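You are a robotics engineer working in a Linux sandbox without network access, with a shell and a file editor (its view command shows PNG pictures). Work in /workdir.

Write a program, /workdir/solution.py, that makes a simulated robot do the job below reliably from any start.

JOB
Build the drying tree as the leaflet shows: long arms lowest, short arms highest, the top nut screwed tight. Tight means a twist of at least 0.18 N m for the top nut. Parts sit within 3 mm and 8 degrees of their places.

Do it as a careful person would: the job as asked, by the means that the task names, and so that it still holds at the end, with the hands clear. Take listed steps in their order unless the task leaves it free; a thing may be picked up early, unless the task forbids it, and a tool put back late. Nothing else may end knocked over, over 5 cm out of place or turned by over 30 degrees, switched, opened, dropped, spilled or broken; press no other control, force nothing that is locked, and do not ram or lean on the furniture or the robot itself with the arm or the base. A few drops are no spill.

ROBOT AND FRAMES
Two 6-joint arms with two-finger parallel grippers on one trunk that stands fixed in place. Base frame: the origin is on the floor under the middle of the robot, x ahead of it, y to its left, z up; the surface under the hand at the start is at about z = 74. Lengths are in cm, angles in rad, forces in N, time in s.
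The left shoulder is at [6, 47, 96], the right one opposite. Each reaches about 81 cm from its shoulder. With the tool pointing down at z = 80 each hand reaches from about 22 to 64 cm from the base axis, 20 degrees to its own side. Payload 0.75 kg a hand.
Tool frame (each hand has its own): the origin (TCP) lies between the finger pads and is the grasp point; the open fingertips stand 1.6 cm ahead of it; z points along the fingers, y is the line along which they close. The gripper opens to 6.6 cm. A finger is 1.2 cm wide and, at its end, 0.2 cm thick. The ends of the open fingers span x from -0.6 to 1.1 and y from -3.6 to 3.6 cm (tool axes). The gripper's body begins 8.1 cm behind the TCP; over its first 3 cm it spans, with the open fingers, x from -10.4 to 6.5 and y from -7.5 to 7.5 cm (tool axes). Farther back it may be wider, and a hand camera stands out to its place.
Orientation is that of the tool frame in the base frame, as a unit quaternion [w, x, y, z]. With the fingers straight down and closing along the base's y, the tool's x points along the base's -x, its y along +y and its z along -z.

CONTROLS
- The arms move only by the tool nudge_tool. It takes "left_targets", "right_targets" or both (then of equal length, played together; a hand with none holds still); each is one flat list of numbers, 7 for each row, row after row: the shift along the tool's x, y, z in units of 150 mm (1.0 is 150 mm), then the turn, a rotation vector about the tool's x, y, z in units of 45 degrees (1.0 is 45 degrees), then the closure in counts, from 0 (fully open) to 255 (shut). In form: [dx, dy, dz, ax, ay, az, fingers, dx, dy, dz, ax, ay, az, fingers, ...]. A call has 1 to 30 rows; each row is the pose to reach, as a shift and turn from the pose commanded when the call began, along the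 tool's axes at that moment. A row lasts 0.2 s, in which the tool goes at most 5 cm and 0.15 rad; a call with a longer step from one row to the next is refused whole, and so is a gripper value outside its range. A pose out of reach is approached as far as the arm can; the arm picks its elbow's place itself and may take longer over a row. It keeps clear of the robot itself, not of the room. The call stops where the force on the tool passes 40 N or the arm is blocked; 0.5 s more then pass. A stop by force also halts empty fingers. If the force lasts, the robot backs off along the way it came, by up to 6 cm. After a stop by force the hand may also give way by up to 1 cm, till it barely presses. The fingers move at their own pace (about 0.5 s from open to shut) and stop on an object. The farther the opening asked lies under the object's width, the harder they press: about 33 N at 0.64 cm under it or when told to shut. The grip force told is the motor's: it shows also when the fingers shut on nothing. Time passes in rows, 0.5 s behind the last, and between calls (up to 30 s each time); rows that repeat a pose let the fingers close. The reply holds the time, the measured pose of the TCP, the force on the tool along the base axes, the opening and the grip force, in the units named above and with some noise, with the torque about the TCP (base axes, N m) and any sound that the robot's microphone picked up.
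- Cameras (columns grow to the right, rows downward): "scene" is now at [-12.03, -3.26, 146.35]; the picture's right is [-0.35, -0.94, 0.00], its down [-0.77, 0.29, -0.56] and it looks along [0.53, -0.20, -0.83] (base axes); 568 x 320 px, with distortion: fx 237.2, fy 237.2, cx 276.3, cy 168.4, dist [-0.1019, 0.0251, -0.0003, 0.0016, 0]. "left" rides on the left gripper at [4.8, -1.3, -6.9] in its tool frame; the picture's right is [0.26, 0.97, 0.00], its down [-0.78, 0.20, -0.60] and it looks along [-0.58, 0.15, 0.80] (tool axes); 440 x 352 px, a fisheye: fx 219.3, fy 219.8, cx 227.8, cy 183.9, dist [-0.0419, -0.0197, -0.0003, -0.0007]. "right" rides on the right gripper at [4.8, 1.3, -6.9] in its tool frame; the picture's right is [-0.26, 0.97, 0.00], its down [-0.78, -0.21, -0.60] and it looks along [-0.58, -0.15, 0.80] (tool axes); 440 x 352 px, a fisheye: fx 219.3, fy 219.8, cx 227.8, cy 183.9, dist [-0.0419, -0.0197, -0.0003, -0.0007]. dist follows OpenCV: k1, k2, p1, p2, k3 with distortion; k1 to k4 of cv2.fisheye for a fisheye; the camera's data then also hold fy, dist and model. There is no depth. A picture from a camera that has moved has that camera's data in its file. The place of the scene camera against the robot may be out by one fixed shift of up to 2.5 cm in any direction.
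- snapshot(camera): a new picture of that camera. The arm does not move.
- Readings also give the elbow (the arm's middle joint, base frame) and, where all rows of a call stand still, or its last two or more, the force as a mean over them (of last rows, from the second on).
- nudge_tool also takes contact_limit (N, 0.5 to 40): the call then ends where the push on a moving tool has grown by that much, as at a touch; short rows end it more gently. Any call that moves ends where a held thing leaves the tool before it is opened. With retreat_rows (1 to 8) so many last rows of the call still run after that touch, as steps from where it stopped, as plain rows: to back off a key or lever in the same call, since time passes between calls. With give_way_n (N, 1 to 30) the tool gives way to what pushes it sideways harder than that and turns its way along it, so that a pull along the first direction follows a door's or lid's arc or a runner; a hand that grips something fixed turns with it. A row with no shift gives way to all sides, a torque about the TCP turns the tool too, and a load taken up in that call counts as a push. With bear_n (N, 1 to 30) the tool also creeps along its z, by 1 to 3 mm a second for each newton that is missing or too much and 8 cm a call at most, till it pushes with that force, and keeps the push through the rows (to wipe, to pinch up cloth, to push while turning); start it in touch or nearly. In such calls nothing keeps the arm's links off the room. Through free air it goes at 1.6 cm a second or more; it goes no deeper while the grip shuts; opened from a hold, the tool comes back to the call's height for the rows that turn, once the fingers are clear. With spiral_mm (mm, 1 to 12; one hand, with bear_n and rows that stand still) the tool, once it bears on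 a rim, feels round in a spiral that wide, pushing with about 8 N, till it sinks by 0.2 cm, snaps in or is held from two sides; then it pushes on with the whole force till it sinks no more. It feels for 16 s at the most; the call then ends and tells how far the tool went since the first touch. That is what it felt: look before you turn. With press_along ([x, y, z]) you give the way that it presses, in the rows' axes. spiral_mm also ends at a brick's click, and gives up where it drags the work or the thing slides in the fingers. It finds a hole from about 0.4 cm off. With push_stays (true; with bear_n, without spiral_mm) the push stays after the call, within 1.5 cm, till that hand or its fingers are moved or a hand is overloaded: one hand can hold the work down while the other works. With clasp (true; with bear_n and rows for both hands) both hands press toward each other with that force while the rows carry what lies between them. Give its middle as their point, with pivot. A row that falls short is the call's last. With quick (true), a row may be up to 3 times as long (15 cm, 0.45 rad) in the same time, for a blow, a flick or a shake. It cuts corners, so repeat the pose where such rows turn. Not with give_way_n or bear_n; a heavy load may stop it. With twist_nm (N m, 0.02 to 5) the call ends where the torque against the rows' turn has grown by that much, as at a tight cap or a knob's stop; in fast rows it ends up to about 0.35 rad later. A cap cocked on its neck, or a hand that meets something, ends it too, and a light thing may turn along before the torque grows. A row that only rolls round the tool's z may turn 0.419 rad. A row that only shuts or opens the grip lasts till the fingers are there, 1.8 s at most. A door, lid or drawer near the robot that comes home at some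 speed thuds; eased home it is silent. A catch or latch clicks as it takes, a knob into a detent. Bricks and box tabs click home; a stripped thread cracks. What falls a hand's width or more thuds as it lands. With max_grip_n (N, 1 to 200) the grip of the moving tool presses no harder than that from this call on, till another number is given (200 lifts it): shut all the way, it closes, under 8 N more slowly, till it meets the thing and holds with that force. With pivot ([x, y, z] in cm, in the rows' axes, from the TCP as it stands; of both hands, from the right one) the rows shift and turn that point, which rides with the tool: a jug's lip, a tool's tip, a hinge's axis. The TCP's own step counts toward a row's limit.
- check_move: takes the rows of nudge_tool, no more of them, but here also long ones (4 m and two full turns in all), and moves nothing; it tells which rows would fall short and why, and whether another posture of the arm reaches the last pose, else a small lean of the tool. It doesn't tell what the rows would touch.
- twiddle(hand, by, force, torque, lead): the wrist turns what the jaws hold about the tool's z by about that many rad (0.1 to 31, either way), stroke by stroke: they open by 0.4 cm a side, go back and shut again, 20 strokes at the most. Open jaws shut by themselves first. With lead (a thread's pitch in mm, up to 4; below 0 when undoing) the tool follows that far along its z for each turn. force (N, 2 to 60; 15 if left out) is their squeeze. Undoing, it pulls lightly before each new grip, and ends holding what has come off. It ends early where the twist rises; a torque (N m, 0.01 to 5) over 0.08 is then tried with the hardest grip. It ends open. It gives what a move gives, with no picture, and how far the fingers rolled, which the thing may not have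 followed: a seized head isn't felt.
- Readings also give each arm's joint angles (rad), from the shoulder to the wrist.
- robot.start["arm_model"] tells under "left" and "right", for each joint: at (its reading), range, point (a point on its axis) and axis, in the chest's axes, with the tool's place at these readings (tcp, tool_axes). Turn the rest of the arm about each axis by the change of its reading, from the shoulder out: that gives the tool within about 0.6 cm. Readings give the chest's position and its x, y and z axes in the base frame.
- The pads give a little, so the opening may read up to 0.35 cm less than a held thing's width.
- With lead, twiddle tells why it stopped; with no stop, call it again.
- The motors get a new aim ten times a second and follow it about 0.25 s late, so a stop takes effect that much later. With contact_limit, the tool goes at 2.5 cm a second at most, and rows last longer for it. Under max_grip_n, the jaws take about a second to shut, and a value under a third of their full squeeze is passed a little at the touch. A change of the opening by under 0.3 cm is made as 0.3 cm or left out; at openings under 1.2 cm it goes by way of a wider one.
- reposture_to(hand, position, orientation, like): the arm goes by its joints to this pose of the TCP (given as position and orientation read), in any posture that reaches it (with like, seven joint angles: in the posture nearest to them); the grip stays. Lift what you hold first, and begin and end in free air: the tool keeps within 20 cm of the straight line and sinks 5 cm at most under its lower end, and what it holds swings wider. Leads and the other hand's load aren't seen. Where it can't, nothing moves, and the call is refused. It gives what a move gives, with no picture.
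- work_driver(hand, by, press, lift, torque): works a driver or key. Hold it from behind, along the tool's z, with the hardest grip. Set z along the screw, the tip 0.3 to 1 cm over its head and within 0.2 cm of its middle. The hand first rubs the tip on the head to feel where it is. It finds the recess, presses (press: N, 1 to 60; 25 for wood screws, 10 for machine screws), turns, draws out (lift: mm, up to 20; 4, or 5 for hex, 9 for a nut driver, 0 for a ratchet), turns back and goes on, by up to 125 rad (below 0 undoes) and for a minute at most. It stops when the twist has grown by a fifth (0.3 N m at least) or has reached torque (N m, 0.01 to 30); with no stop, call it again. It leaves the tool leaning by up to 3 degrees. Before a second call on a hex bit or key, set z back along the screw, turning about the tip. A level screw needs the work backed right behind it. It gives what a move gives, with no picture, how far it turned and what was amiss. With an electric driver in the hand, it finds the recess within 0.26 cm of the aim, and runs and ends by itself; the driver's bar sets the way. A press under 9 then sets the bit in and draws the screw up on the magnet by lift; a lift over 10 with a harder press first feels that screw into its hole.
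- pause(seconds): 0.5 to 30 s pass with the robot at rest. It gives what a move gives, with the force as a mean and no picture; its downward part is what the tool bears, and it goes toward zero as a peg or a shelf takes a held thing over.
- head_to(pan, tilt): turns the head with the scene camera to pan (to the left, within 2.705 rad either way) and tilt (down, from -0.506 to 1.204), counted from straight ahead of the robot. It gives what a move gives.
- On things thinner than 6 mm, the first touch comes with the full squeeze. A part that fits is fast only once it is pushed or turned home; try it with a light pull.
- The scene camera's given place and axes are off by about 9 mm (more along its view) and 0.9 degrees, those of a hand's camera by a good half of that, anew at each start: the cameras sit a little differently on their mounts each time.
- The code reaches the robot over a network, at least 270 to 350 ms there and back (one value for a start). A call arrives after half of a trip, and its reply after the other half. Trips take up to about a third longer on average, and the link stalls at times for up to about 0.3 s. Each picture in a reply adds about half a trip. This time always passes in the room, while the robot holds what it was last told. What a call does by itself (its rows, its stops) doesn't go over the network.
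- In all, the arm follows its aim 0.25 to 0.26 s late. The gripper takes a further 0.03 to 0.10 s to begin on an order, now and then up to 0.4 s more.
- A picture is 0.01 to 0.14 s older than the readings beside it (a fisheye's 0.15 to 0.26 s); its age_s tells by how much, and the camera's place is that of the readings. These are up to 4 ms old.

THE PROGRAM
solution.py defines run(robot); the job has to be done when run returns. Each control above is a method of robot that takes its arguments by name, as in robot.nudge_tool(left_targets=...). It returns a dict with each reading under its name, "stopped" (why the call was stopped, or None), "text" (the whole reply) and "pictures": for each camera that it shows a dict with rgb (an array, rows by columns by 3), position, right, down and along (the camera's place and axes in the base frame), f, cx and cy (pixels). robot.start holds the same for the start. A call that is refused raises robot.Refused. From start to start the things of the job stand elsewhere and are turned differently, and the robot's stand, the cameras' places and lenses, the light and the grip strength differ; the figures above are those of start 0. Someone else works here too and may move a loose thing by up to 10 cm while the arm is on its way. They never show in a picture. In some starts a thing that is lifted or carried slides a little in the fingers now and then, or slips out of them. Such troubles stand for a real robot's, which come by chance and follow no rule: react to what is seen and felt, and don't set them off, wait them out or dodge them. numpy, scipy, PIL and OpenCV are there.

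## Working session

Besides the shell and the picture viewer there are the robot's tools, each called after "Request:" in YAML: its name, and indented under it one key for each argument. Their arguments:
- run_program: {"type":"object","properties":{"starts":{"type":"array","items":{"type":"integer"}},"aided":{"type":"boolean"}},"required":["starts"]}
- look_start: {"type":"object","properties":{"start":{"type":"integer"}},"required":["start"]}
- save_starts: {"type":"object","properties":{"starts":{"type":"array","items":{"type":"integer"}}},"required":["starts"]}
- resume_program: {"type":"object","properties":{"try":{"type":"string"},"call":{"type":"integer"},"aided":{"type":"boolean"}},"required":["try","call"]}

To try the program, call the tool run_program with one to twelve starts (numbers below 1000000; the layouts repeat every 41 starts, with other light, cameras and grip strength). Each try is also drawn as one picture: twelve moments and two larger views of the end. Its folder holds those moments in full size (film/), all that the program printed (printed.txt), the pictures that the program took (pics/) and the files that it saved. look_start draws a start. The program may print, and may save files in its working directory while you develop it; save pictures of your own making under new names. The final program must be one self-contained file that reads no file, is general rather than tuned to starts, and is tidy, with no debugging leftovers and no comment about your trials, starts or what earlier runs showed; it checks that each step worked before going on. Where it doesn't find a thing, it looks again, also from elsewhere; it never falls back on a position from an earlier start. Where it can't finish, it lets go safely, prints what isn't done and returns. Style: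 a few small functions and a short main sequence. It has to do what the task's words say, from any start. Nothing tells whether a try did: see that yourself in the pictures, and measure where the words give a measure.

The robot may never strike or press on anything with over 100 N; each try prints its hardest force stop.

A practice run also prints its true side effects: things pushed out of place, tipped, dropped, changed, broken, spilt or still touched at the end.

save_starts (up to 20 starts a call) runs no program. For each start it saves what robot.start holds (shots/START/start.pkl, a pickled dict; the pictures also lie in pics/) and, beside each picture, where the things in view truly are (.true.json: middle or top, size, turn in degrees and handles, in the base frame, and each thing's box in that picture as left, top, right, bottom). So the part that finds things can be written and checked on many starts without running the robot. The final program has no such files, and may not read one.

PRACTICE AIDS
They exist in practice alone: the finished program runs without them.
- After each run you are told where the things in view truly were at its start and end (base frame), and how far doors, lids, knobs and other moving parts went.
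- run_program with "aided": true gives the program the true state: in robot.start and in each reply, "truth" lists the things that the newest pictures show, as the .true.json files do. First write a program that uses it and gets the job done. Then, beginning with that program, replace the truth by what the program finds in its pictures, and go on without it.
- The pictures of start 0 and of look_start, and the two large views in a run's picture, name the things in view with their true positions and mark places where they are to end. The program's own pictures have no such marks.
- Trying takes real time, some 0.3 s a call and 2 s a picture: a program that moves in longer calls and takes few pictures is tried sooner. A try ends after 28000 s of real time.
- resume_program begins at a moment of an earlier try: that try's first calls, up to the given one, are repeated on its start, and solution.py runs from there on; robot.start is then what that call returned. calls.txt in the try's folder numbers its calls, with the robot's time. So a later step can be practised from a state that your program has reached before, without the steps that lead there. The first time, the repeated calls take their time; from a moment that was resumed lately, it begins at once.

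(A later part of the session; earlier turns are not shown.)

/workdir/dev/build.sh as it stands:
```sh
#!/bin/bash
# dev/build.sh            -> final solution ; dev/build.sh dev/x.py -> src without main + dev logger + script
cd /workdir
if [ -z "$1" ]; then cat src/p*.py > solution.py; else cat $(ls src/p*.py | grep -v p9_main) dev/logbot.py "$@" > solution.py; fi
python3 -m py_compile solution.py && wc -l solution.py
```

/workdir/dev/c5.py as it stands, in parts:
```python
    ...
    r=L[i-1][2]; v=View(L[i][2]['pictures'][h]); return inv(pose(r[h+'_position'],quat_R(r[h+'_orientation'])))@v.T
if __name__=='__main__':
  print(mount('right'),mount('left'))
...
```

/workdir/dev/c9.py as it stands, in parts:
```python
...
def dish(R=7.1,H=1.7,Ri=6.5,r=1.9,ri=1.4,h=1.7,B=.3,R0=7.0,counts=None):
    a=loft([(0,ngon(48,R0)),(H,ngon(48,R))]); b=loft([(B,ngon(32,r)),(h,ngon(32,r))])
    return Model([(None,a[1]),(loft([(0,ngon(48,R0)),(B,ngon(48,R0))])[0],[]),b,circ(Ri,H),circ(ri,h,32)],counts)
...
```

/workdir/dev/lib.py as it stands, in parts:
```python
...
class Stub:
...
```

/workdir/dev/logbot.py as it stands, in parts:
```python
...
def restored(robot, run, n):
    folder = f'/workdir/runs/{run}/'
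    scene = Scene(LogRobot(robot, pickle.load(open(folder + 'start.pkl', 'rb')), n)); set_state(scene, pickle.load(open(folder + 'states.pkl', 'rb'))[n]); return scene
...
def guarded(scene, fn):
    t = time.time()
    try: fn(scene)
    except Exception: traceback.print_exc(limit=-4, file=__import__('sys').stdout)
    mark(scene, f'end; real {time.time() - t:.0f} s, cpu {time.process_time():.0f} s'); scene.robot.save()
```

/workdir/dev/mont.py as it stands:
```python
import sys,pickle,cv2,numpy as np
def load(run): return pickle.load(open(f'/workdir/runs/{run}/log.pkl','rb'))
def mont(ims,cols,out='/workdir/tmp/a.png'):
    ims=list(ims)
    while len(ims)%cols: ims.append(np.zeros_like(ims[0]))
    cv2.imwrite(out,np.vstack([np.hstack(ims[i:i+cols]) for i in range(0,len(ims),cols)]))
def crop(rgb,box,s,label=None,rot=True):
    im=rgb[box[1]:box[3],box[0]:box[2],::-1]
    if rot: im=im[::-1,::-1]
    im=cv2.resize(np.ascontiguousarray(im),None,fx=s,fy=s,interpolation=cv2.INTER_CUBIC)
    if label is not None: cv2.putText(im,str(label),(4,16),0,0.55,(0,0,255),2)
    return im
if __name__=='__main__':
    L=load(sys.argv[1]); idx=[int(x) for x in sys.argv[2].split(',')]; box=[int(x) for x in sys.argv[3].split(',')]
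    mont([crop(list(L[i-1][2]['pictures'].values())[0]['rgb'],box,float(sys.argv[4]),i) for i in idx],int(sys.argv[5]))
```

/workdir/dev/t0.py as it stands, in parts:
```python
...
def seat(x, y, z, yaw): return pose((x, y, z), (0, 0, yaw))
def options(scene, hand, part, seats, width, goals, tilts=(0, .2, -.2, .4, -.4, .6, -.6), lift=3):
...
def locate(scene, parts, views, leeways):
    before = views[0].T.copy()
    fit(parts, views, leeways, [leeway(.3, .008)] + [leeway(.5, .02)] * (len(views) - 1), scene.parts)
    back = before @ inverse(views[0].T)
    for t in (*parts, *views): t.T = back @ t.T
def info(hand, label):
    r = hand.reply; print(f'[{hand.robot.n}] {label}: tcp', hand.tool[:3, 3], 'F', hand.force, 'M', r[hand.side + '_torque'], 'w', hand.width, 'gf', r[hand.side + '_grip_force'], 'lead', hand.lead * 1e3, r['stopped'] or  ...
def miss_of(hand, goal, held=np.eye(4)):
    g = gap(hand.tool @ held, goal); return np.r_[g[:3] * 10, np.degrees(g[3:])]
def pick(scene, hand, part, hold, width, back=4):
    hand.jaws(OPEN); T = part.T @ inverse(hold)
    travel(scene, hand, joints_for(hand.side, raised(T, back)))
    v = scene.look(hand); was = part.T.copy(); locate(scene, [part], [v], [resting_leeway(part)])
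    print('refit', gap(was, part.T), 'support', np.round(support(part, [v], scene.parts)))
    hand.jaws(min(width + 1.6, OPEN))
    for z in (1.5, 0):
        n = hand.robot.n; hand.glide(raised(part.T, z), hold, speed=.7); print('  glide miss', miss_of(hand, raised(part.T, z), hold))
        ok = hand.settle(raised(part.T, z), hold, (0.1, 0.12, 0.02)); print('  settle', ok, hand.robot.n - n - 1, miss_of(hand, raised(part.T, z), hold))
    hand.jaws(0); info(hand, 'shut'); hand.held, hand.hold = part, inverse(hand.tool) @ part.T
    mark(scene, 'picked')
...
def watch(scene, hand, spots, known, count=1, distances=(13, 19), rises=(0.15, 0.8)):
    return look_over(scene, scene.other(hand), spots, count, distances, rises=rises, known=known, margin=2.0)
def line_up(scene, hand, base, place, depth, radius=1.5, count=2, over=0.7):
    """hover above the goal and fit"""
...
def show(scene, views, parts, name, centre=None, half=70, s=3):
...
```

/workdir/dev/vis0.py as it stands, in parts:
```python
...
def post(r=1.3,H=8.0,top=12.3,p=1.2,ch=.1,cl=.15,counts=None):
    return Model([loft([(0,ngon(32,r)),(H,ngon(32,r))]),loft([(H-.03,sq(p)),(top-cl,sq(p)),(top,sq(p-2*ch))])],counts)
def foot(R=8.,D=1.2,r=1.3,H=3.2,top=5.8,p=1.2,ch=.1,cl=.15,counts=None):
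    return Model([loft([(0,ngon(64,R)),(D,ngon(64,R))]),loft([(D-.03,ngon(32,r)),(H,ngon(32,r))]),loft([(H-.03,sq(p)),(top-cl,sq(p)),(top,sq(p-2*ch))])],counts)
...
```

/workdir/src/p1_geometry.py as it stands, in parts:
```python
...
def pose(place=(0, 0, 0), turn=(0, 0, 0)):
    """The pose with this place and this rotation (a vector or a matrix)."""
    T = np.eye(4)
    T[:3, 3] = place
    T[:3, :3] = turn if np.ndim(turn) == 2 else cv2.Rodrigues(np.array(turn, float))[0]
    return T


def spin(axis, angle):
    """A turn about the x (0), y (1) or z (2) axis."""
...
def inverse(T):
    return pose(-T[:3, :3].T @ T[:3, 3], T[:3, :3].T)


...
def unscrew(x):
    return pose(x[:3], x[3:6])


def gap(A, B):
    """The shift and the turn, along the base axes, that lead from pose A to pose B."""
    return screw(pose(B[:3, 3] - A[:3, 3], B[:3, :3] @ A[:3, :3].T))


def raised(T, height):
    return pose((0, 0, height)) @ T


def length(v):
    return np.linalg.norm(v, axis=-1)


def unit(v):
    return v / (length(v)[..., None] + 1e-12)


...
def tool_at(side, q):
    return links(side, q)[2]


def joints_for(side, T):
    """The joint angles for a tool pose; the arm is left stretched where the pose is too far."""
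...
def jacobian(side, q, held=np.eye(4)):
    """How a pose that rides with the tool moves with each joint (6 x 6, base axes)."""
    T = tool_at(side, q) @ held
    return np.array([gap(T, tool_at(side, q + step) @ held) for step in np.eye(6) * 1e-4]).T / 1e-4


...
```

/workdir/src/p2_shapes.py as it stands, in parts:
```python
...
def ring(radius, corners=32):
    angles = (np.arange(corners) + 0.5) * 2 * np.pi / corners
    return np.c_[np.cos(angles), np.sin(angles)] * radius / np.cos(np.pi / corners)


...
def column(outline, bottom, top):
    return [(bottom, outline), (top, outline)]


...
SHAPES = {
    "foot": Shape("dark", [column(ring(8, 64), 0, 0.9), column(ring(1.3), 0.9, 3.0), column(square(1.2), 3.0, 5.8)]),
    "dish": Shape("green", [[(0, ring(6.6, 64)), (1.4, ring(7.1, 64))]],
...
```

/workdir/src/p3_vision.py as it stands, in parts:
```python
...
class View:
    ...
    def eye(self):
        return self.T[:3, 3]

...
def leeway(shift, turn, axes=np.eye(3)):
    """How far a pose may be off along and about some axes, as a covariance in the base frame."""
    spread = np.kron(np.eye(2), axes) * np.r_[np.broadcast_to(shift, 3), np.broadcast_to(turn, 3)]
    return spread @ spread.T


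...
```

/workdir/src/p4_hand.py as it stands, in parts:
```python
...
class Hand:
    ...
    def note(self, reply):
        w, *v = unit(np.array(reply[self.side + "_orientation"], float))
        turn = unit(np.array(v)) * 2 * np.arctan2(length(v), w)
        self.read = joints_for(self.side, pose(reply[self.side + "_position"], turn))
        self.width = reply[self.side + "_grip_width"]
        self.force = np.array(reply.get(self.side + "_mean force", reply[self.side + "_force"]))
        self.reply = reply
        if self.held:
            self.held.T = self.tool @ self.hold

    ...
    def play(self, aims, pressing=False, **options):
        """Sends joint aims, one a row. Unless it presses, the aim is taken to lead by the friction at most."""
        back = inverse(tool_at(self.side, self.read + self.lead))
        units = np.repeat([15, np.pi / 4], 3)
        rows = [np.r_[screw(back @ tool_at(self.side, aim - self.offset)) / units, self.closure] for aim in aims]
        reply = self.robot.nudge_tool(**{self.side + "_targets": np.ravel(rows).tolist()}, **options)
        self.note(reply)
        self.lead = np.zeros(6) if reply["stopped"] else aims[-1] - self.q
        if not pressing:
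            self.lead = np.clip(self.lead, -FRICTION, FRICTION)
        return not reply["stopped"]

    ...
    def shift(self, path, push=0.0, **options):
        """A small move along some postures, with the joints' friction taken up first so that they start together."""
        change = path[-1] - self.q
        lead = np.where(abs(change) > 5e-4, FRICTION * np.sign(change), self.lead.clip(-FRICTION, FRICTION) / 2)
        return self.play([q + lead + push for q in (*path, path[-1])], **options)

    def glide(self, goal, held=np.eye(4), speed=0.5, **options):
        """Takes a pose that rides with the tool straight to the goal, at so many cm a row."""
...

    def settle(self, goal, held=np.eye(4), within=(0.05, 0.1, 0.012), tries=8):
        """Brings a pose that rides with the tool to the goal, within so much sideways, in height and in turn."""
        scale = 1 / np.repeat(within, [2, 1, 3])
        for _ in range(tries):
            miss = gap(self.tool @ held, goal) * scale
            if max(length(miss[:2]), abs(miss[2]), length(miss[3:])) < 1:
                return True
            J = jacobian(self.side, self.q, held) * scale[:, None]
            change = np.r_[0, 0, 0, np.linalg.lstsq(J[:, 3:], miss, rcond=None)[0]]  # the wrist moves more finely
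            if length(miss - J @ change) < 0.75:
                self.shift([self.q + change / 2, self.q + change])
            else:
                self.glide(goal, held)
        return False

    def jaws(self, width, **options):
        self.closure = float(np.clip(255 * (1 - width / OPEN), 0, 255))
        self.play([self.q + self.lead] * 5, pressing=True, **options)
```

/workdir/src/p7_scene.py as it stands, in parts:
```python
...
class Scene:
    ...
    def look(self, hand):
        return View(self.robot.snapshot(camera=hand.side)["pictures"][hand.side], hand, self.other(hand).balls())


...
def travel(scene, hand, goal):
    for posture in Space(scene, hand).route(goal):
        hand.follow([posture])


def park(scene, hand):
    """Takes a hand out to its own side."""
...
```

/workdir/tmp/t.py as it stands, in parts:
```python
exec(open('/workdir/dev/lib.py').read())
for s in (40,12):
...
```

Request:
resume_program:
  try: "012_start40"
  call: 104
  aided: true

```text
start 40: the program ran to its end; ended at 301 s after 54 calls; force stops 1, the hardest at 46 N; side effects: none; picture: runs/013_start40/film.png
truly, at the start (base frame, cm): drying tree foot middle [42.0, -8.5, 76.9], turned 88.0 degrees; drip dish middle [59.8, 20.3, 74.8], turned 175.0 degrees; post middle [60.9, -14.1, 80.1], turned -124.0 degrees; hub middle [63.0, -4.2, 75.0], turned 110.0 degrees; long arm middle [31.4, 12.3, 75.1], turned -101.0 degrees; long arm middle [37.6, -26.1, 76.5], turned -8.0 degrees; long arm middle [43.8, 17.8, 74.6], turned -92.0 degrees; long arm middle [37.1, -29.7, 76.5], turned -8.0 degrees; post middle [53.0, -31.1, 80.1], turned -89.0 degrees; hub middle [58.5, -39.1, 75.0], turned -13.0 degrees; medium arm middle [57.3, 38.7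, 74.6], turned -157.0 degrees; medium arm middle [35.1, -33.0, 76.5], turned -8.0 degrees; medium arm middle [35.0, 27.8, 76.5], turned 0.0 degrees; medium arm middle [34.6, -36.6, 76.5], turned -8.0 degrees; threaded top post middle [50.9, -26.6, 79.5], turned -67.0 degrees; hub middle [48.0, -41.1, 75.0], turned -174.0 degrees
truly, at the end (base frame, cm): drying tree foot middle [29.8, -5.5, 76.9], turned 156.0 degrees; drip dish middle [29.8, -5.5, 76.0], turned 83.0 degrees; post middle [60.9, -14.1, 80.1], turned -124.0 degrees; hub middle [63.0, -4.2, 75.0], turned 110.0 degrees; long arm middle [31.4, 12.3, 75.1], turned -101.0 degrees; long arm middle [37.6, -26.1, 76.5], turned -8.0 degrees; long arm middle [43.8, 17.8, 74.6], turned -92.0 degrees; long arm middle [37.1, -29.7, 76.5], turned -8.0 degrees; post middle [53.0, -31.1, 80.1], turned -89.0 degrees; hub middle [58.5, -39.1, 75.0], turned -13.0 degrees; medium arm middle [57.3, 38.7, 74.6], turned -157.0 degrees; medium arm middle [35.1, -33.0, 76.5], turned -8.0 degrees; medium arm middle [35.0, 27.8, 76.5], turned 0.0 degrees; medium arm middle [34.6, -36.6, 76.5], turned -8.0 degrees; hub middle [48.0, -41.1, 75.0], turned -174.0 degrees; short arm middle [40.1, 41.4, 74.6], turned -179.0 degrees
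134 options; best (6, 0.2, np.float64(0.6), np.float64(0.6), np.float64(0.15))
refit [ 0.08  0.11  0.16 -0.   -0.01 -0.  ] support [304. 374.]
  glide miss [ 0.18 -1.13 -1.43 -0.15  0.12 -0.06]
  settle False 8 [-1.39 -0.38 -3.88  0.09  0.36 -0.26]
  glide miss [ 1.36  0.88 -1.   -0.11  0.13  0.5 ]
  settle True 3 [-0.75  0.07 -0.24 -0.15  0.46 -0.3 ]
[123] shut: tcp [59.7  20.11 76.42] F [ 1.84 -1.4   2.47] M [-0.12, 0.05, -0.09] w 3.47 gf 33.6 lead [-1.29  2.21 -2.52 -1.21 -5.03 -3.41]  []
[123] picked
[124] lifted: tcp [59.19 20.34 79.9 ] F [-0.7 -0.2 -4.1] M [0.0, -0.07, 0.1] w 3.47 gf 33.0 lead [-1.95 -8.   -6.78  3.   -2.   -6.  ]  []
base moved [-0.17  0.27  0.02  0.03  0.01 -0.03] part moved [ 0.01 -0.   -0.01 -0.01  0.   -0.  ] [array([0., 0.]), array([208., 347.]), array([223., 343.]), array([204., 275.]), array([282., 379.]), array([323., 409.])]
[138] lined up
False [ 0.08 -1.83  6.77 -0.39 -0.27  0.12]
[147] over
[148]  z 2.2 miss [ 1.6  -0.84  0.87 -0.4  -0.28  0.04]: tcp [29.76 -4.98 79.32] F [ 2.7 -3.2 -3.7] M [0.06, 0.03, -0.05] w 3.47 gf 33.4 lead [ 4.12 -8.    8.   -3.   -2.    5.24]  []
[149]  z 1.6 miss [-0.56  2.56 -3.41  0.85  0.49  0.12]: tcp [29.95 -5.27 79.14] F [ 0.2 -0.3  0.2] M [-0.01, 0.05, 0.03] w 3.47 gf 33.1 lead [-5.5   8.    0.32 -2.49  2.   -4.5 ]  []
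[150]  z 1.0 miss [-0.73  3.03 -9.24  1.03  0.32 -0.11]: tcp [29.97 -5.31 79.12] F [-2.3  4.   3.7] M [0.11, -0.04, 0.01] w 3.47 gf 32.9 lead [-5.5   8.   -8.   -0.25  2.   -2.7 ]  []
[151]  z 0.4 miss [ -2.73   6.26 -15.02   1.42   0.59  -0.13]: tcp [30.16 -5.62 79.1 ] F [-5.  10.4 18.2] M [-0.13, 0.24, 0.0] w 3.44 gf 32.7 lead [-2.79  8.    2.75 -3.   -2.   -6.  ]  []
[152]  z -0.2 miss [ -3.13   6.26 -20.92   1.42   0.6    0.03]: tcp [30.2  -5.62 79.09] F [-8.  17.  31.3] M [-0.07, 0.11, 0.11] w 3.44 gf 32.7 lead [-0.68  8.    8.   -3.   -2.   -5.4 ]  []
[153]  z -0.6 miss [ -2.42   6.36 -24.71   1.41   0.61   0.12]: tcp [30.13 -5.63 79.07] F [-2.2  3.3  1.2] M [-0.06, -0.03, -0.03] w 3.44 gf 33.0 lead [0. 0. 0. 0. 0. 0.] stopped in row 4 (left hand): the force on the tool passed its limit at 46 N (the readings are from after the stop); the commanded pose is now the measured one []
[158] dish placed
[158] end; real 59 s, cpu 3 s
```

View /workdir/runs/013_start40/dish.png

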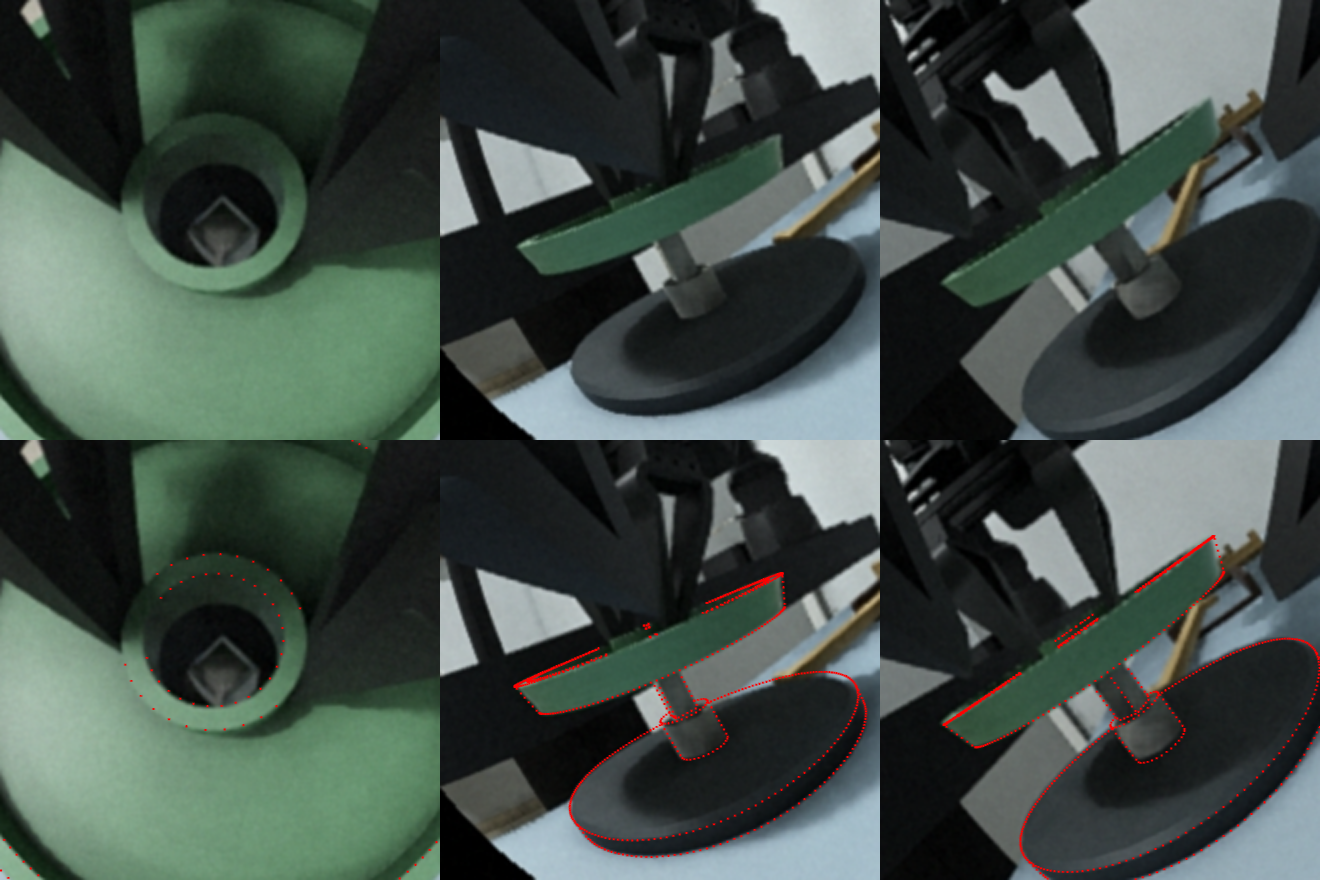

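View /workdir/runs/013_start40/dish2.png

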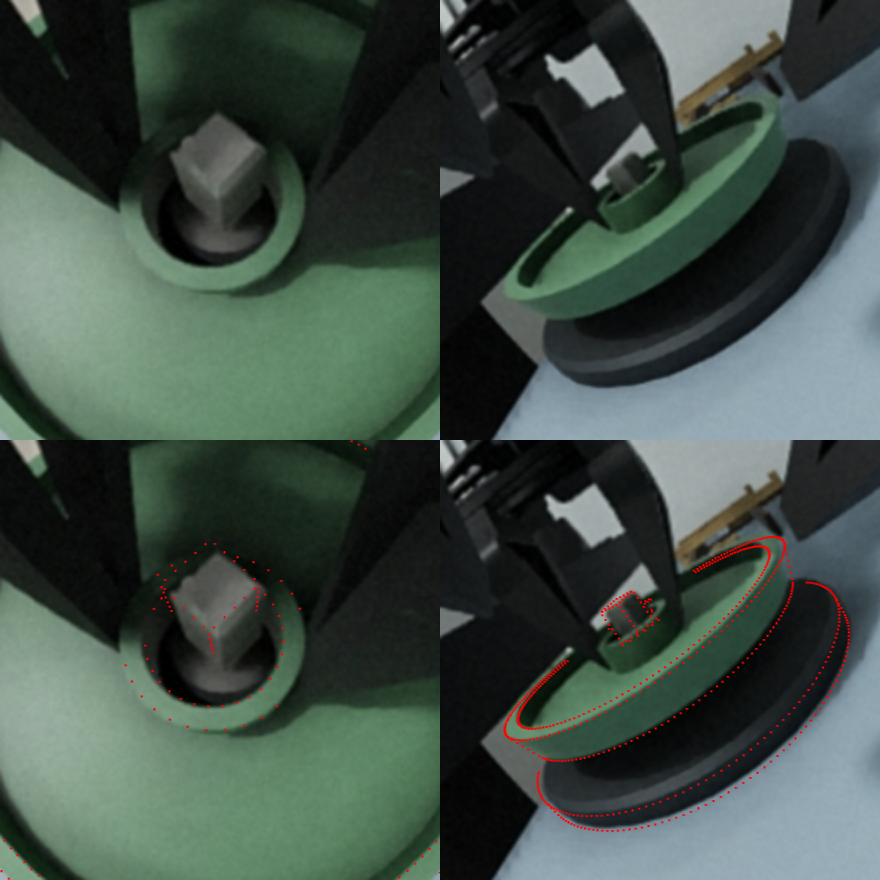

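```bash
cd /workdir && cat > dev/j1.py <<'E'
exec(open('/workdir/dev/lib.py').read())
def reading(r,side):
    w,*v=unit(np.array(r[side+'_orientation'],float)); return pose(r[side+'_position'],unit(np.array(v))*2*np.arctan2(length(v),w))
def commands(runs,side):
    C=reading(Stub(runs[0]).start,side); n=0; out=[]
    for run in runs:
        for name,k,r in load(run):
            n+=1
            if name=='nudge_tool' and side+'_targets' in k:
                R=np.reshape(k[side+'_targets'],(-1,7)); C=C@unscrew(R[-1,:6]*np.repeat([15,np.pi/4],3))
                if r['stopped']: C=reading(r,side)
                out.append((n,joints_for(side,C),joints_for(side,reading(r,side)),len(R),r))
    return out
if __name__=='__main__':
  side=sys.argv[1]; O=commands(sys.argv[3:],side); np.set_printoptions(precision=1,formatter={'float':lambda x:f'{x:6.1f}'})
  for a,b in zip(O,O[1:]):
    if b[0]>=int(sys.argv[2]): print(b[0],f'{b[3]:2d}','lead',(b[1]-b[2])*1e3,'dq',np.clip((b[2]-a[2])*1e3,-99,99),'daim',np.clip((b[1]-a[1])*1e3,-99,99))
E
python3 dev/j1.py left 105 010_start40 011_start40 012_start40 013_start40
```

```text
105  5 lead [   6.2    0.6  -22.6  -20.8    6.2   17.8] dq [   1.4   -1.0   -0.1   -1.4   -1.4    1.8] daim [   0.0    0.0    0.0    0.0    0.0    0.0]
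106 18 lead [   6.7    1.8  -15.5  -19.2    4.0    1.5] dq [  99.0   99.0  -99.0  -81.8  -99.0  -99.0] daim [  99.0   99.0  -99.0  -80.2  -99.0  -99.0]
107 18 lead [   2.2   -1.4   -6.7  -15.2   -2.7   -7.7] dq [  99.0   99.0  -99.0  -68.8  -99.0  -99.0] daim [  99.0   99.0  -99.0  -64.8  -99.0  -99.0]
109  5 lead [   0.4   -0.5   -8.8  -12.2   -0.8   -4.9] dq [   1.8   -0.9    2.1   -3.0   -1.8   -2.8] daim [   0.0    0.0    0.0    0.0    0.0    0.0]
110  3 lead [  -9.3    4.5    1.8  -11.5   -0.9    2.3] dq [  -1.9   16.4   28.0    3.5  -63.3    4.0] daim [ -11.6   21.4   38.7    4.3  -63.4   11.2]
111  3 lead [  -6.2   -3.2    2.4  -13.1   -6.5   -6.3] dq [  -0.2   13.4  -16.4    5.8    9.5   -3.6] daim [   2.9    5.8  -15.9    4.2    3.9  -12.1]
112  3 lead [  -4.5  -21.0   21.1  -14.8  -12.9    8.0] dq [  -0.1    1.8   -2.6   -4.3   -1.7   -2.2] daim [   1.6  -16.1   16.2   -6.0   -8.2   12.1]
113  3 lead [   1.8  -30.1   17.2  -14.8   -9.3   10.1] dq [   0.4   -0.2   16.0    5.9  -10.0    1.4] daim [   6.6   -9.3   12.1    5.9   -6.3    3.5]
114  3 lead [  -0.9  -40.1   13.7  -16.5  -15.1    7.1] dq [   0.4    0.4  -11.9   -4.2    9.6    5.0] daim [  -2.3   -9.6  -15.4   -5.9    3.7    2.0]
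115  3 lead [  -2.8  -32.9   19.6  -12.8  -11.6    1.5] dq [   0.4  -16.5    9.9    2.3   -9.3   -6.4] daim [  -1.5   -9.4   15.8    6.0   -5.8  -12.0]
116  3 lead [  -6.4  -17.2    4.6  -20.6   -7.3   11.6] dq [  -3.3    0.2   -1.1    2.0   -0.2    1.8] daim [  -6.9   16.0  -16.1   -5.8    4.0   11.9]
117  3 lead [   3.2  -10.1    3.2  -15.2   -6.4    8.3] dq [   1.3   -0.1    0.5   -9.1    2.7    5.0] daim [  10.9    7.0   -0.9   -3.7    3.7    1.8]
118  3 lead [   3.9   -3.2    2.2  -12.2   -6.5   -5.0] dq [   0.6    0.0   -0.4    2.9    1.0    1.3] daim [   1.3    6.9   -1.5    6.0    0.9  -12.1]
119  3 lead [   0.4    4.4    6.1  -10.1   -4.2   -0.5] dq [   3.7   25.5   11.9   -1.8  -33.1   -5.0] daim [   0.2   33.1   15.8    0.3  -30.8   -0.4]
120  3 lead [ -10.3    5.0    1.5  -10.2   -7.0    7.7] dq [  -0.3    6.4  -11.5    2.7    8.6    3.6] daim [ -11.0    7.0  -16.1    2.5    5.8   11.8]
121  3 lead [  -7.2    1.8    3.8  -18.8   -1.5   14.6] dq [  -0.3   -0.8    1.6   -5.3   -7.5    0.6] daim [   2.8   -4.0    3.9  -13.8   -2.0    7.5]
122  3 lead [  -5.9   -0.4    4.0  -16.2    5.5    8.4] dq [  -0.1   -0.2    2.5   -4.3   -2.0   12.2] daim [   1.2   -2.3    2.7   -1.8    5.0    6.0]
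123  5 lead [  -6.1   -0.7    6.7  -16.9   -1.5    5.1] dq [   0.2    0.3   -2.7    0.7    7.0    3.2] daim [   0.0    0.0    0.0    0.0    0.0    0.0]
124  6 lead [  -5.4  -35.0   -1.0  -10.8   -3.1   -1.6] dq [   1.3  -52.7  -21.3    6.0   99.0  -11.7] daim [   2.0  -87.0  -29.0   12.2   99.0  -18.4]
125 18 lead [   3.7  -27.7    7.9  -10.1   -6.5    8.0] dq [  39.4  -99.0   99.0   93.0   15.0   99.0] daim [  48.5  -99.0   99.0   93.7   11.6   99.0]
126 18 lead [   3.1  -26.3    9.0   -6.8   -3.9    3.4] dq [  44.1  -99.0   99.0   89.9    2.1   99.0] daim [  43.4  -99.0   99.0   93.1    4.7   99.0]
127 18 lead [   8.5  -23.3    3.8   -6.9   -2.5    8.7] dq [  37.6  -99.0   99.0   96.0    7.8   99.0] daim [  43.0  -99.0   99.0   95.9    9.2   99.0]
128 12 lead [   3.1   -3.0    3.2    3.8   -8.6   -0.0] dq [  99.0   99.0  -99.0  -99.0  -99.0   99.0] daim [  99.0   99.0  -99.0  -90.4  -99.0   99.0]
129  3 lead [  -9.0   -2.4   16.8    5.3   -5.8  -15.2] dq [  -0.7   26.1   35.2   29.1  -51.7  -13.2] daim [ -12.9   26.7   48.7   30.6  -48.9  -28.3]
130  3 lead [  -9.7  -34.5    8.1    5.1  -11.9  -14.6] dq [  -1.6    0.1  -17.3   -0.8   37.0   -1.3] daim [  -2.2  -32.0  -26.0   -1.1   30.9   -0.7]
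139  5 lead [   3.5   -2.2    3.1    3.2  -10.6  -14.8] dq [  -0.1   31.9  -22.2   -9.0   -7.1  -22.2] daim [  13.0   64.2  -27.1  -10.9   -5.8  -22.5]
140  3 lead [   4.6    4.8    9.9    6.4   -3.1   -6.7] dq [   0.8    9.3    8.6    2.5   -3.3   -5.2] daim [   1.9   16.3   15.4    5.7    4.3    2.9]
141  3 lead [   5.9    6.7   -5.8    4.8   -1.7    4.0] dq [  -0.1    4.6   -0.1    3.6    3.0   -1.8] daim [   1.2    6.5  -15.8    2.0    4.4    9.0]
142  3 lead [   3.6    0.2    0.4    7.2   -9.7   -0.1] dq [  -0.4    2.5   -2.2    1.6   -1.2    7.3] daim [  -2.8   -4.0    4.0    4.0   -9.2    3.2]
143  3 lead [   7.0   -0.8    2.0   -1.5   -8.3   -5.5] dq [   0.5   -0.3  -11.1   -0.5    5.1   -2.9] daim [   4.0   -1.3   -9.5   -9.3    6.5   -8.3]
144  3 lead [   4.4   -0.3   16.2    6.6  -10.6   -0.6] dq [   3.8   -0.7    1.6  -10.9   -1.6    7.1] daim [   1.1   -0.3   15.8   -2.7   -3.9   12.0]
145  3 lead [  -6.5   -4.2   19.0    9.7  -12.1  -11.3] dq [  -0.1   11.8    3.1    5.2    0.8   -1.4] daim [ -11.0    7.9    5.9    8.2   -0.7  -12.1]
146  3 lead [  -3.6  -21.3   23.9    3.6  -16.2   -3.7] dq [  -5.5    0.9   -1.7    9.1    2.5  -11.0] daim [  -2.7  -16.1    3.2    3.1   -1.7   -3.4]
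147  3 lead [   6.3  -32.5   22.1    1.2  -11.8    6.1] dq [   1.0   -1.1    6.7   -3.8   -8.6    2.4] daim [  11.0  -12.3    4.9   -6.3   -4.2   12.2]
148  3 lead [   5.0  -34.9   26.8    0.0  -24.3    5.4] dq [   3.3    1.1   -1.9   -0.7    0.6    5.0] daim [   2.0   -1.3    2.8   -1.8  -11.9    4.3]
149  3 lead [  -6.1   -9.1   17.8    1.0   -8.1   -4.6] dq [   0.1   -1.7   12.7   -1.1  -36.4   -3.3] daim [ -11.0   24.2    3.8   -0.1  -20.2  -13.2]
150  4 lead [  -6.3    9.2    4.5    3.3   -2.7   -2.9] dq [  -1.3    0.8   -0.6    4.3   -1.8    0.9] daim [  -1.4   19.1  -14.0    6.6    3.6    2.6]
151  7 lead [  -3.5   29.5   15.4   -0.5  -11.1   -8.4] dq [  -0.2    8.4  -14.6   -1.5   -1.9    0.7] daim [   2.6   28.7   -3.7   -5.4  -10.3   -4.8]
152  9 lead [  -1.3   60.1   33.0   -1.5  -27.2   -7.8] dq [  -0.8    0.9   -1.3    0.4    0.6   -3.7] daim [   1.4   31.4   16.2   -0.6  -15.5   -3.2]
153 11 lead [   0.0    0.0    0.0    0.0    0.0    0.0] dq [   1.2   -0.4    1.4   -0.1   -1.0   -0.3] daim [   2.5  -60.5  -31.6    1.4   26.2    7.5]
156  5 lead [  -0.6    1.3   -1.7   -3.4    3.9   -0.4] dq [   0.6   -1.3    1.7    3.4   -3.9    0.4] daim [   0.0    0.0    0.0    0.0    0.0    0.0]
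157  7 lead [  -1.4  -12.0  -22.4   -2.8   13.1    8.8] dq [   1.1  -81.3  -33.9   -5.9   99.0    8.6] daim [   0.3  -94.7  -54.6   -5.4   99.0   17.7]
158  5 lead [  -0.8  -13.4  -11.7    0.4    0.3   10.3] dq [  -0.5    1.4  -10.7   -3.2   12.8   -1.6] daim [   0.0    0.0    0.0    0.0    0.0    0.0]
```

```bash
cd /workdir && cat > dev/j2.py <<'E'
exec(open('/workdir/dev/j1.py').read().split("if __name__")[0])
side=sys.argv[1]; O=commands(sys.argv[4:],side); np.set_printoptions(precision=1,formatter={'float':lambda x:f'{x:6.1f}'})
J=lambda r:np.array(r[side+'_joint angles'])[[0,1,3,4,5,6]]
print(J(O[-1][4]),O[-1][2]*1000, O[-1][4][side+'_orientation'], O[-1][4][side+'_position'])
for a,b in zip(O,O[1:]):
    if int(sys.argv[2])<=b[0]<=int(sys.argv[3]):
        g=gap(tool_at(side,b[2]),tool_at(side,b[1]))
        print(b[0],'q2',int(b[2][2]*1000),'dq read',np.clip((J(b[4])-J(a[4]))*1e3,-99,99),'mine',np.clip((b[2]-a[2])*1e3,-99,99),'cart lead',g[:3]*10)
E
python3 dev/j2.py left 109 150 010_start40 011_start40 012_start40 013_start40
```

```text
[   1.1    0.8    1.1    0.1    1.1    2.8] [1122.4  792.6 1079.0   54.5 1116.3 2812.2] [0.053, 0.752, -0.654, 0.061] [29.96, -5.06, 84.16]
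109 q2 928 dq read [   1.0    0.0    0.0   -2.0    0.0   -2.0] mine [   1.8   -0.9    2.1   -3.0   -1.8   -2.8] cart lead [   3.5    0.3    3.4]
110 q2 956 dq read [  -1.0   18.0   26.0    2.0  -63.0    2.0] mine [  -1.9   16.4   28.0    3.5  -63.3    4.0] cart lead [   2.4    7.2   -2.9]
111 q2 940 dq read [   0.0   14.0  -18.0    5.0   10.0   -4.0] mine [  -0.2   13.4  -16.4    5.8    9.5   -3.6] cart lead [   3.8    4.6    1.7]
112 q2 937 dq read [   0.0    0.0    2.0   -5.0   -5.0    0.0] mine [  -0.1    1.8   -2.6   -4.3   -1.7   -2.2] cart lead [   2.5    4.4    6.7]
113 q2 953 dq read [   0.0    0.0   16.0    7.0  -12.0    2.0] mine [   0.4   -0.2   16.0    5.9  -10.0    1.4] cart lead [   2.7   -0.0   13.2]
114 q2 941 dq read [   0.0    0.0  -12.0   -3.0   12.0    2.0] mine [   0.4    0.4  -11.9   -4.2    9.6    5.0] cart lead [   6.9   -0.2   20.5]
115 q2 951 dq read [   0.0  -16.0    8.0    3.0   -9.0   -7.0] mine [   0.4  -16.5    9.9    2.3   -9.3   -6.4] cart lead [   3.8    2.2   14.2]
116 q2 950 dq read [  -2.0    0.0    0.0   -2.0   -1.0    7.0] mine [  -3.3    0.2   -1.1    2.0   -0.2    1.8] cart lead [   6.2    4.9    9.6]
117 q2 951 dq read [   0.0    0.0    0.0   -7.0    3.0    3.0] mine [   1.3   -0.1    0.5   -9.1    2.7    5.0] cart lead [   2.3   -0.6    5.6]
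118 q2 950 dq read [   0.0    0.0    0.0    2.0    0.0    0.0] mine [   0.6    0.0   -0.4    2.9    1.0    1.3] cart lead [   1.1   -1.0    1.7]
119 q2 962 dq read [   3.0   26.0   11.0    0.0  -29.0   -5.0] mine [   3.7   25.5   11.9   -1.8  -33.1   -5.0] cart lead [  -1.0    2.1   -4.1]
120 q2 951 dq read [   0.0    6.0  -11.0    4.0    7.0    3.0] mine [  -0.3    6.4  -11.5    2.7    8.6    3.6] cart lead [   3.5    6.9   -3.0]
121 q2 952 dq read [   0.0    0.0    2.0   -6.0   -7.0    2.0] mine [  -0.3   -0.8    1.6   -5.3   -7.5    0.6] cart lead [   2.5    7.1   -1.7]
122 q2 955 dq read [   0.0    0.0    2.0   -5.0   -2.0   12.0] mine [  -0.1   -0.2    2.5   -4.3   -2.0   12.2] cart lead [   1.1    6.6   -0.8]
123 q2 952 dq read [   0.0    0.0   -2.0    0.0    5.0    4.0] mine [   0.2    0.3   -2.7    0.7    7.0    3.2] cart lead [   1.7    6.4   -1.2]
124 q2 931 dq read [   2.0  -53.0  -22.0    7.0   99.0  -14.0] mine [   1.3  -52.7  -21.3    6.0   99.0  -11.7] cart lead [   7.9    1.4   21.5]
125 q2 1084 dq read [  40.0  -99.0   99.0   93.0   16.0   99.0] mine [  39.4  -99.0   99.0   93.0   15.0   99.0] cart lead [   1.3   -1.2   13.5]
126 q2 1236 dq read [  44.0  -99.0   99.0   90.0    1.0   99.0] mine [  44.1  -99.0   99.0   89.9    2.1   99.0] cart lead [  -0.7   -0.0   11.4]
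127 q2 1399 dq read [  37.0  -99.0   99.0   96.0    6.0   99.0] mine [  37.6  -99.0   99.0   96.0    7.8   99.0] cart lead [  -2.4   -2.0   10.4]
128 q2 1125 dq read [  99.0   99.0  -99.0  -99.0  -99.0   99.0] mine [  99.0   99.0  -99.0  -99.0  -99.0   99.0] cart lead [  -1.7   -2.0    1.0]
129 q2 1160 dq read [   0.0   26.0   37.0   30.0  -53.0  -14.0] mine [  -0.7   26.1   35.2   29.1  -51.7  -13.2] cart lead [   2.2    5.2   -3.6]
130 q2 1143 dq read [  -2.0   -2.0  -16.0    0.0   35.0   -2.0] mine [  -1.6    0.1  -17.3   -0.8   37.0   -1.3] cart lead [   6.3   -2.1   17.6]
139 q2 1121 dq read [   0.0   34.0  -24.0   -9.0   -3.0  -23.0] mine [  -0.1   31.9  -22.2   -9.0   -7.1  -22.2] cart lead [  -1.6   -2.4    0.7]
140 q2 1129 dq read [   0.0    8.0    8.0    2.0   -5.0   -3.0] mine [   0.8    9.3    8.6    2.5   -3.3   -5.2] cart lead [  -4.8    1.4   -5.5]
141 q2 1129 dq read [   0.0    5.0    0.0    2.0    1.0    0.0] mine [  -0.1    4.6   -0.1    3.6    3.0   -1.8] cart lead [  -3.3   -2.7   -2.0]
142 q2 1127 dq read [   0.0    2.0   -1.0    1.0    0.0    7.0] mine [  -0.4    2.5   -2.2    1.6   -1.2    7.3] cart lead [  -2.1   -3.0    0.1]
143 q2 1116 dq read [   2.0    0.0  -11.0    0.0    5.0   -4.0] mine [   0.5   -0.3  -11.1   -0.5    5.1   -2.9] cart lead [  -2.9   -2.5    0.0]
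144 q2 1118 dq read [   1.0    0.0    0.0  -10.0   -1.0    5.0] mine [   3.8   -0.7    1.6  -10.9   -1.6    7.1] cart lead [  -4.5    1.2   -4.4]
145 q2 1121 dq read [   0.0   12.0    2.0    5.0    3.0   -1.0] mine [  -0.1   11.8    3.1    5.2    0.8   -1.4] cart lead [   0.6    3.5   -2.9]
146 q2 1119 dq read [  -3.0    0.0    0.0    9.0    0.0   -9.0] mine [  -5.5    0.9   -1.7    9.1    2.5  -11.0] cart lead [   1.0    1.4    5.3]
147 q2 1126 dq read [   0.0    0.0    7.0   -2.0   -8.0    2.0] mine [   1.0   -1.1    6.7   -3.8   -8.6    2.4] cart lead [  -3.1   -2.2   12.0]
148 q2 1124 dq read [   3.0    0.0    0.0   -3.0   -2.0    5.0] mine [   3.3    1.1   -1.9   -0.7    0.6    5.0] cart lead [  -1.6   -3.0   12.4]
149 q2 1136 dq read [   0.0   -1.0   10.0    0.0  -35.0   -2.0] mine [   0.1   -1.7   12.7   -1.1  -36.4   -3.3] cart lead [   1.9    3.7    0.0]
150 q2 1136 dq read [  -1.0    1.0   -1.0    3.0    0.0    0.0] mine [  -1.3    0.8   -0.6    4.3   -1.8    0.9] cart lead [   1.6    3.6   -6.5]
```

```bash
cd /workdir
python3 - <<'E'
s=open('src/p4_hand.py').read()
a=s.index('    def settle('); b=s.index('    def jaws(')
s=s[:a]+'''    def correction(self, goal, held):
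        """The change of the shoulder's and the wrist's joints that gives a riding pose the goal's place and heading."""
        change, joints, axes = np.zeros(6), [1, 3, 4, 5], [0, 1, 2, 5]
        for _ in range(2):
            miss = gap(tool_at(self.side, self.q + change) @ held, goal)
            change[joints] += np.linalg.solve(jacobian(self.side, self.q + change, held)[np.ix_(axes, joints)], miss[axes])
        return change

    def take_aim(self, goal, held, within=0.04):
        """Sets the wrist, which moves finely, so that the shoulder alone will lower a riding pose onto the goal."""
        for _ in range(6):
            change = self.correction(goal, held) * [0, 0, 0, 1, 1, 1]
            miss = jacobian(self.side, self.q, held) @ change
            if length(miss[:3]) < within and abs(miss[5]) < within / 4:
                break
            self.shift([self.q + change / 2, self.q + change])

    def lower(self, depth, held, **options):
        """Lowers a riding pose by the shoulder alone, so that the other joints' friction cannot bend its way."""
        change = np.eye(6)[1] * depth / -jacobian(self.side, self.q, held)[2, 1]
        self.play(np.linspace(self.q + self.lead, self.q + self.lead + change, 5)[[1, 2, 3, 4, 4]], **options)

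'''+s[b:]
open('src/p4_hand.py','w').write(s)
s=open('src/p2_shapes.py').read()
s=s.replace("[column(ring(8, 64), 0, 0.9), column(ring(1.3), 0.9, 3.0)","[column(ring(8, 64), 0, 0.9) + [(1.2, ring(7.7, 64))], column(ring(1.3), 1.2, 3.0)")
open('src/p2_shapes.py','w').write(s)
s=open('dev/t0.py').read()
a=s.index('    for z in (1.5, 0):'); b=s.index('    hand.jaws(0)')
s=s[:a]+'''    hand.glide(raised(part.T, 2.6), hold, speed=.7); hand.take_aim(raised(part.T, 2.4), hold, .1)
    hand.glide(raised(part.T, 1.0), hold, speed=.5); print('  glide miss', miss_of(hand, raised(part.T, 1), hold))
    for _ in range(3):
        c = hand.correction(part.T, hold); hand.shift([hand.q + c * k / 3 for k in (1, 2, 3)]); m = miss_of(hand, part.T, hold); print('  miss', m)
        if m[2] > -1.2: break
'''+s[b:]
s+='''
def land(scene, hand, goal, depth, off=(0, 0, 0), yaw=0):
    G = pose(off) @ raised(goal, depth) @ spin(2, yaw)
    hand.glide(raised(G, .45), hand.hold, speed=.3); print('  glide miss', miss_of(hand, raised(G, .45), hand.hold)); n = hand.robot.n
    hand.take_aim(G, hand.hold); print('  aimed', hand.robot.n - n, hand.correction(G, hand.hold) * 1e3, miss_of(hand, G, hand.hold))
    h = gap(G, hand.tool @ hand.hold)[2]
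    for d in (h, .3, .3):
        hand.lower(d, hand.hold, pressing=True); info(hand, f'  lower {d:.2f} miss {miss_of(hand, G, hand.hold)}')
'''
open('dev/t0.py','w').write(s)
E
cat > dev/t1.py <<'E'
def test(scene):
    L, R = scene.hands; foot, dish = scene.parts[:2]; post = scene.parts[7]
    dish.T = foot.T @ pose((0, 0, 1.2)); park(scene, L)
    _, hold, goal, _ = options(scene, R, post, [seat(0, 0, 8.4, k * np.pi / 2) for k in range(4)], 1.2, [foot.T @ pose((0, 0, 3)) @ spin(2, np.pi / 4 + k * np.pi / 2) for k in range(4)], lift=6)[0]
    place = inverse(foot.T) @ goal
    pick(scene, R, post, hold, 1.2)
    R.glide(raised(R.tool, 5), speed=1); info(R, 'lifted')
    travel(scene, R, joints_for('right', raised(goal, 20) @ inverse(R.hold)))
    views = [scene.look(R)] + watch(scene, R, post.T[None, :3, 3], [], 2, (9, 12), (-1.2, -.5)); 
    locate(scene, [post], views, [leeway(.2, .05)]); show(scene, views, [post], 'under', half=50, s=4)
    views = line_up(scene, R, foot, place, 2.8); show(scene, views, [foot, post], 'post')
    goal = foot.T @ place
    land(scene, R, goal, 2.8)
    views = [scene.look(R), scene.look(L)]; show(scene, views, [foot, post], 'post2')
def run(robot): guarded(restored(robot, '013_start40', 158), test)
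E
dev/build.sh dev/t0.py dev/t1.py
```

```text
1075 solution.py
```

Request:
resume_program:
  try: "013_start40"
  call: 158
  aided: true

```text
start 40: the program ran to its end; ended at 387 s after 34 calls; force stops 1, the hardest at 46 N; side effects: tree post1 is still touched; picture: runs/014_start40/film.png
truly, at the start (base frame, cm): drying tree foot middle [42.0, -8.5, 76.9], turned 88.0 degrees; drip dish middle [59.8, 20.3, 74.8], turned 175.0 degrees; post middle [60.9, -14.1, 80.1], turned -124.0 degrees; hub middle [63.0, -4.2, 75.0], turned 110.0 degrees; long arm middle [31.4, 12.3, 75.1], turned -101.0 degrees; long arm middle [37.6, -26.1, 76.5], turned -8.0 degrees; long arm middle [43.8, 17.8, 74.6], turned -92.0 degrees; long arm middle [37.1, -29.7, 76.5], turned -8.0 degrees; post middle [53.0, -31.1, 80.1], turned -89.0 degrees; hub middle [58.5, -39.1, 75.0], turned -13.0 degrees; medium arm middle [57.3, 38.7, 74.6], turned -157.0 degrees; medium arm middle [35.1, -33.0, 76.5], turned -8.0 degrees; medium arm middle [35.0, 27.8, 76.5], turned 0.0 degrees; medium arm middle [34.6, -36.6, 76.5], turned -8.0 degrees; threaded top post middle [50.9, -26.6, 79.5], turned -67.0 degrees; hub middle [48.0, -41.1, 75.0], turned -174.0 degrees
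truly, at the end (base frame, cm): drying tree foot middle [29.8, -5.5, 76.9], turned 156.0 degrees; drip dish middle [29.8, -5.5, 76.0], turned 83.0 degrees; post middle [60.9, -14.1, 80.1], turned -124.0 degrees; hub middle [63.0, -4.2, 75.0], turned 110.0 degrees; long arm middle [31.4, 12.3, 75.1], turned -101.0 degrees; long arm middle [37.6, -26.1, 76.5], turned -8.0 degrees; long arm middle [43.8, 17.8, 74.6], turned -92.0 degrees; long arm middle [37.1, -29.7, 76.5], turned -8.0 degrees; post middle [29.7, -5.9, 87.2], turned 64.0 degrees; hub middle [58.5, -39.1, 75.0], turned -13.0 degrees; medium arm middle [57.3, 38.7, 74.6], turned -157.0 degrees; medium arm middle [35.1, -33.0, 76.5], turned -8.0 degrees; medium arm middle [35.0, 27.8, 76.5], turned 0.0 degrees; medium arm middle [34.6, -36.6, 76.5], turned -8.0 degrees; threaded top post middle [50.9, -26.6, 79.5], turned -67.0 degrees; hub middle [48.0, -41.1, 75.0], turned -174.0 degrees
90 options; best (1, 0, np.float64(1.94), np.float64(4.93), np.float64(0.54))
refit [ 0.16  0.08 -0.08  0.   -0.01  0.01] support [157. 184.]
  glide miss [-2.78 -2.03  0.88 -0.12  0.48 -0.05]
  miss [-0.69 -0.3   0.69  0.34 -0.2  -0.06]
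[172] shut: tcp [ 53.07 -31.22  83.31] F [-2.7  -1.18  5.41] M [-0.06, 0.04, 0.02] w 1.09 gf 32.7 lead [ 1.51  7.97  3.68 -2.67  0.47  6.29]  []
[172] picked
[173] lifted: tcp [ 52.9  -31.28  87.61] F [ 0.2 -0.2 -5. ] M [0.02, -0.06, -0.04] w 1.09 gf 33.4 lead [ 0.49 -8.   -8.   -0.38  2.   -5.17]  []
Traceback (most recent call last):
  File "solution.py", line 1023, in watch
    return look_over(scene, scene.other(hand), spots, count, distances, rises=rises, known=known, margin=2.0)
  File "solution.py", line 927, in look_over
    travel(scene, hand, postures.pop(np.argmin([abs(q - hand.q).max() for q in postures])))
    ~~~~~~^^^^^^^^^^^^^^^^^^^^^^^^^^^^^^^^^^^^^^^^^^^^^^^^^^^^^^^^^^^^^^^^^^^^^^^^^^^^^^^^^
  File "solution.py", line 873, in travel
    for posture in Space(scene, hand).route(goal):
                   ~~~~~~~~~~~~~~~~~~~~~~~~^^^^^^
  File "solution.py", line 852, in route
    raise Trouble(f"no free way for the {self.hand.side} hand")
<run_path>.Trouble: no free way for the left hand
[192] end; real 59 s, cpu 13 s
```

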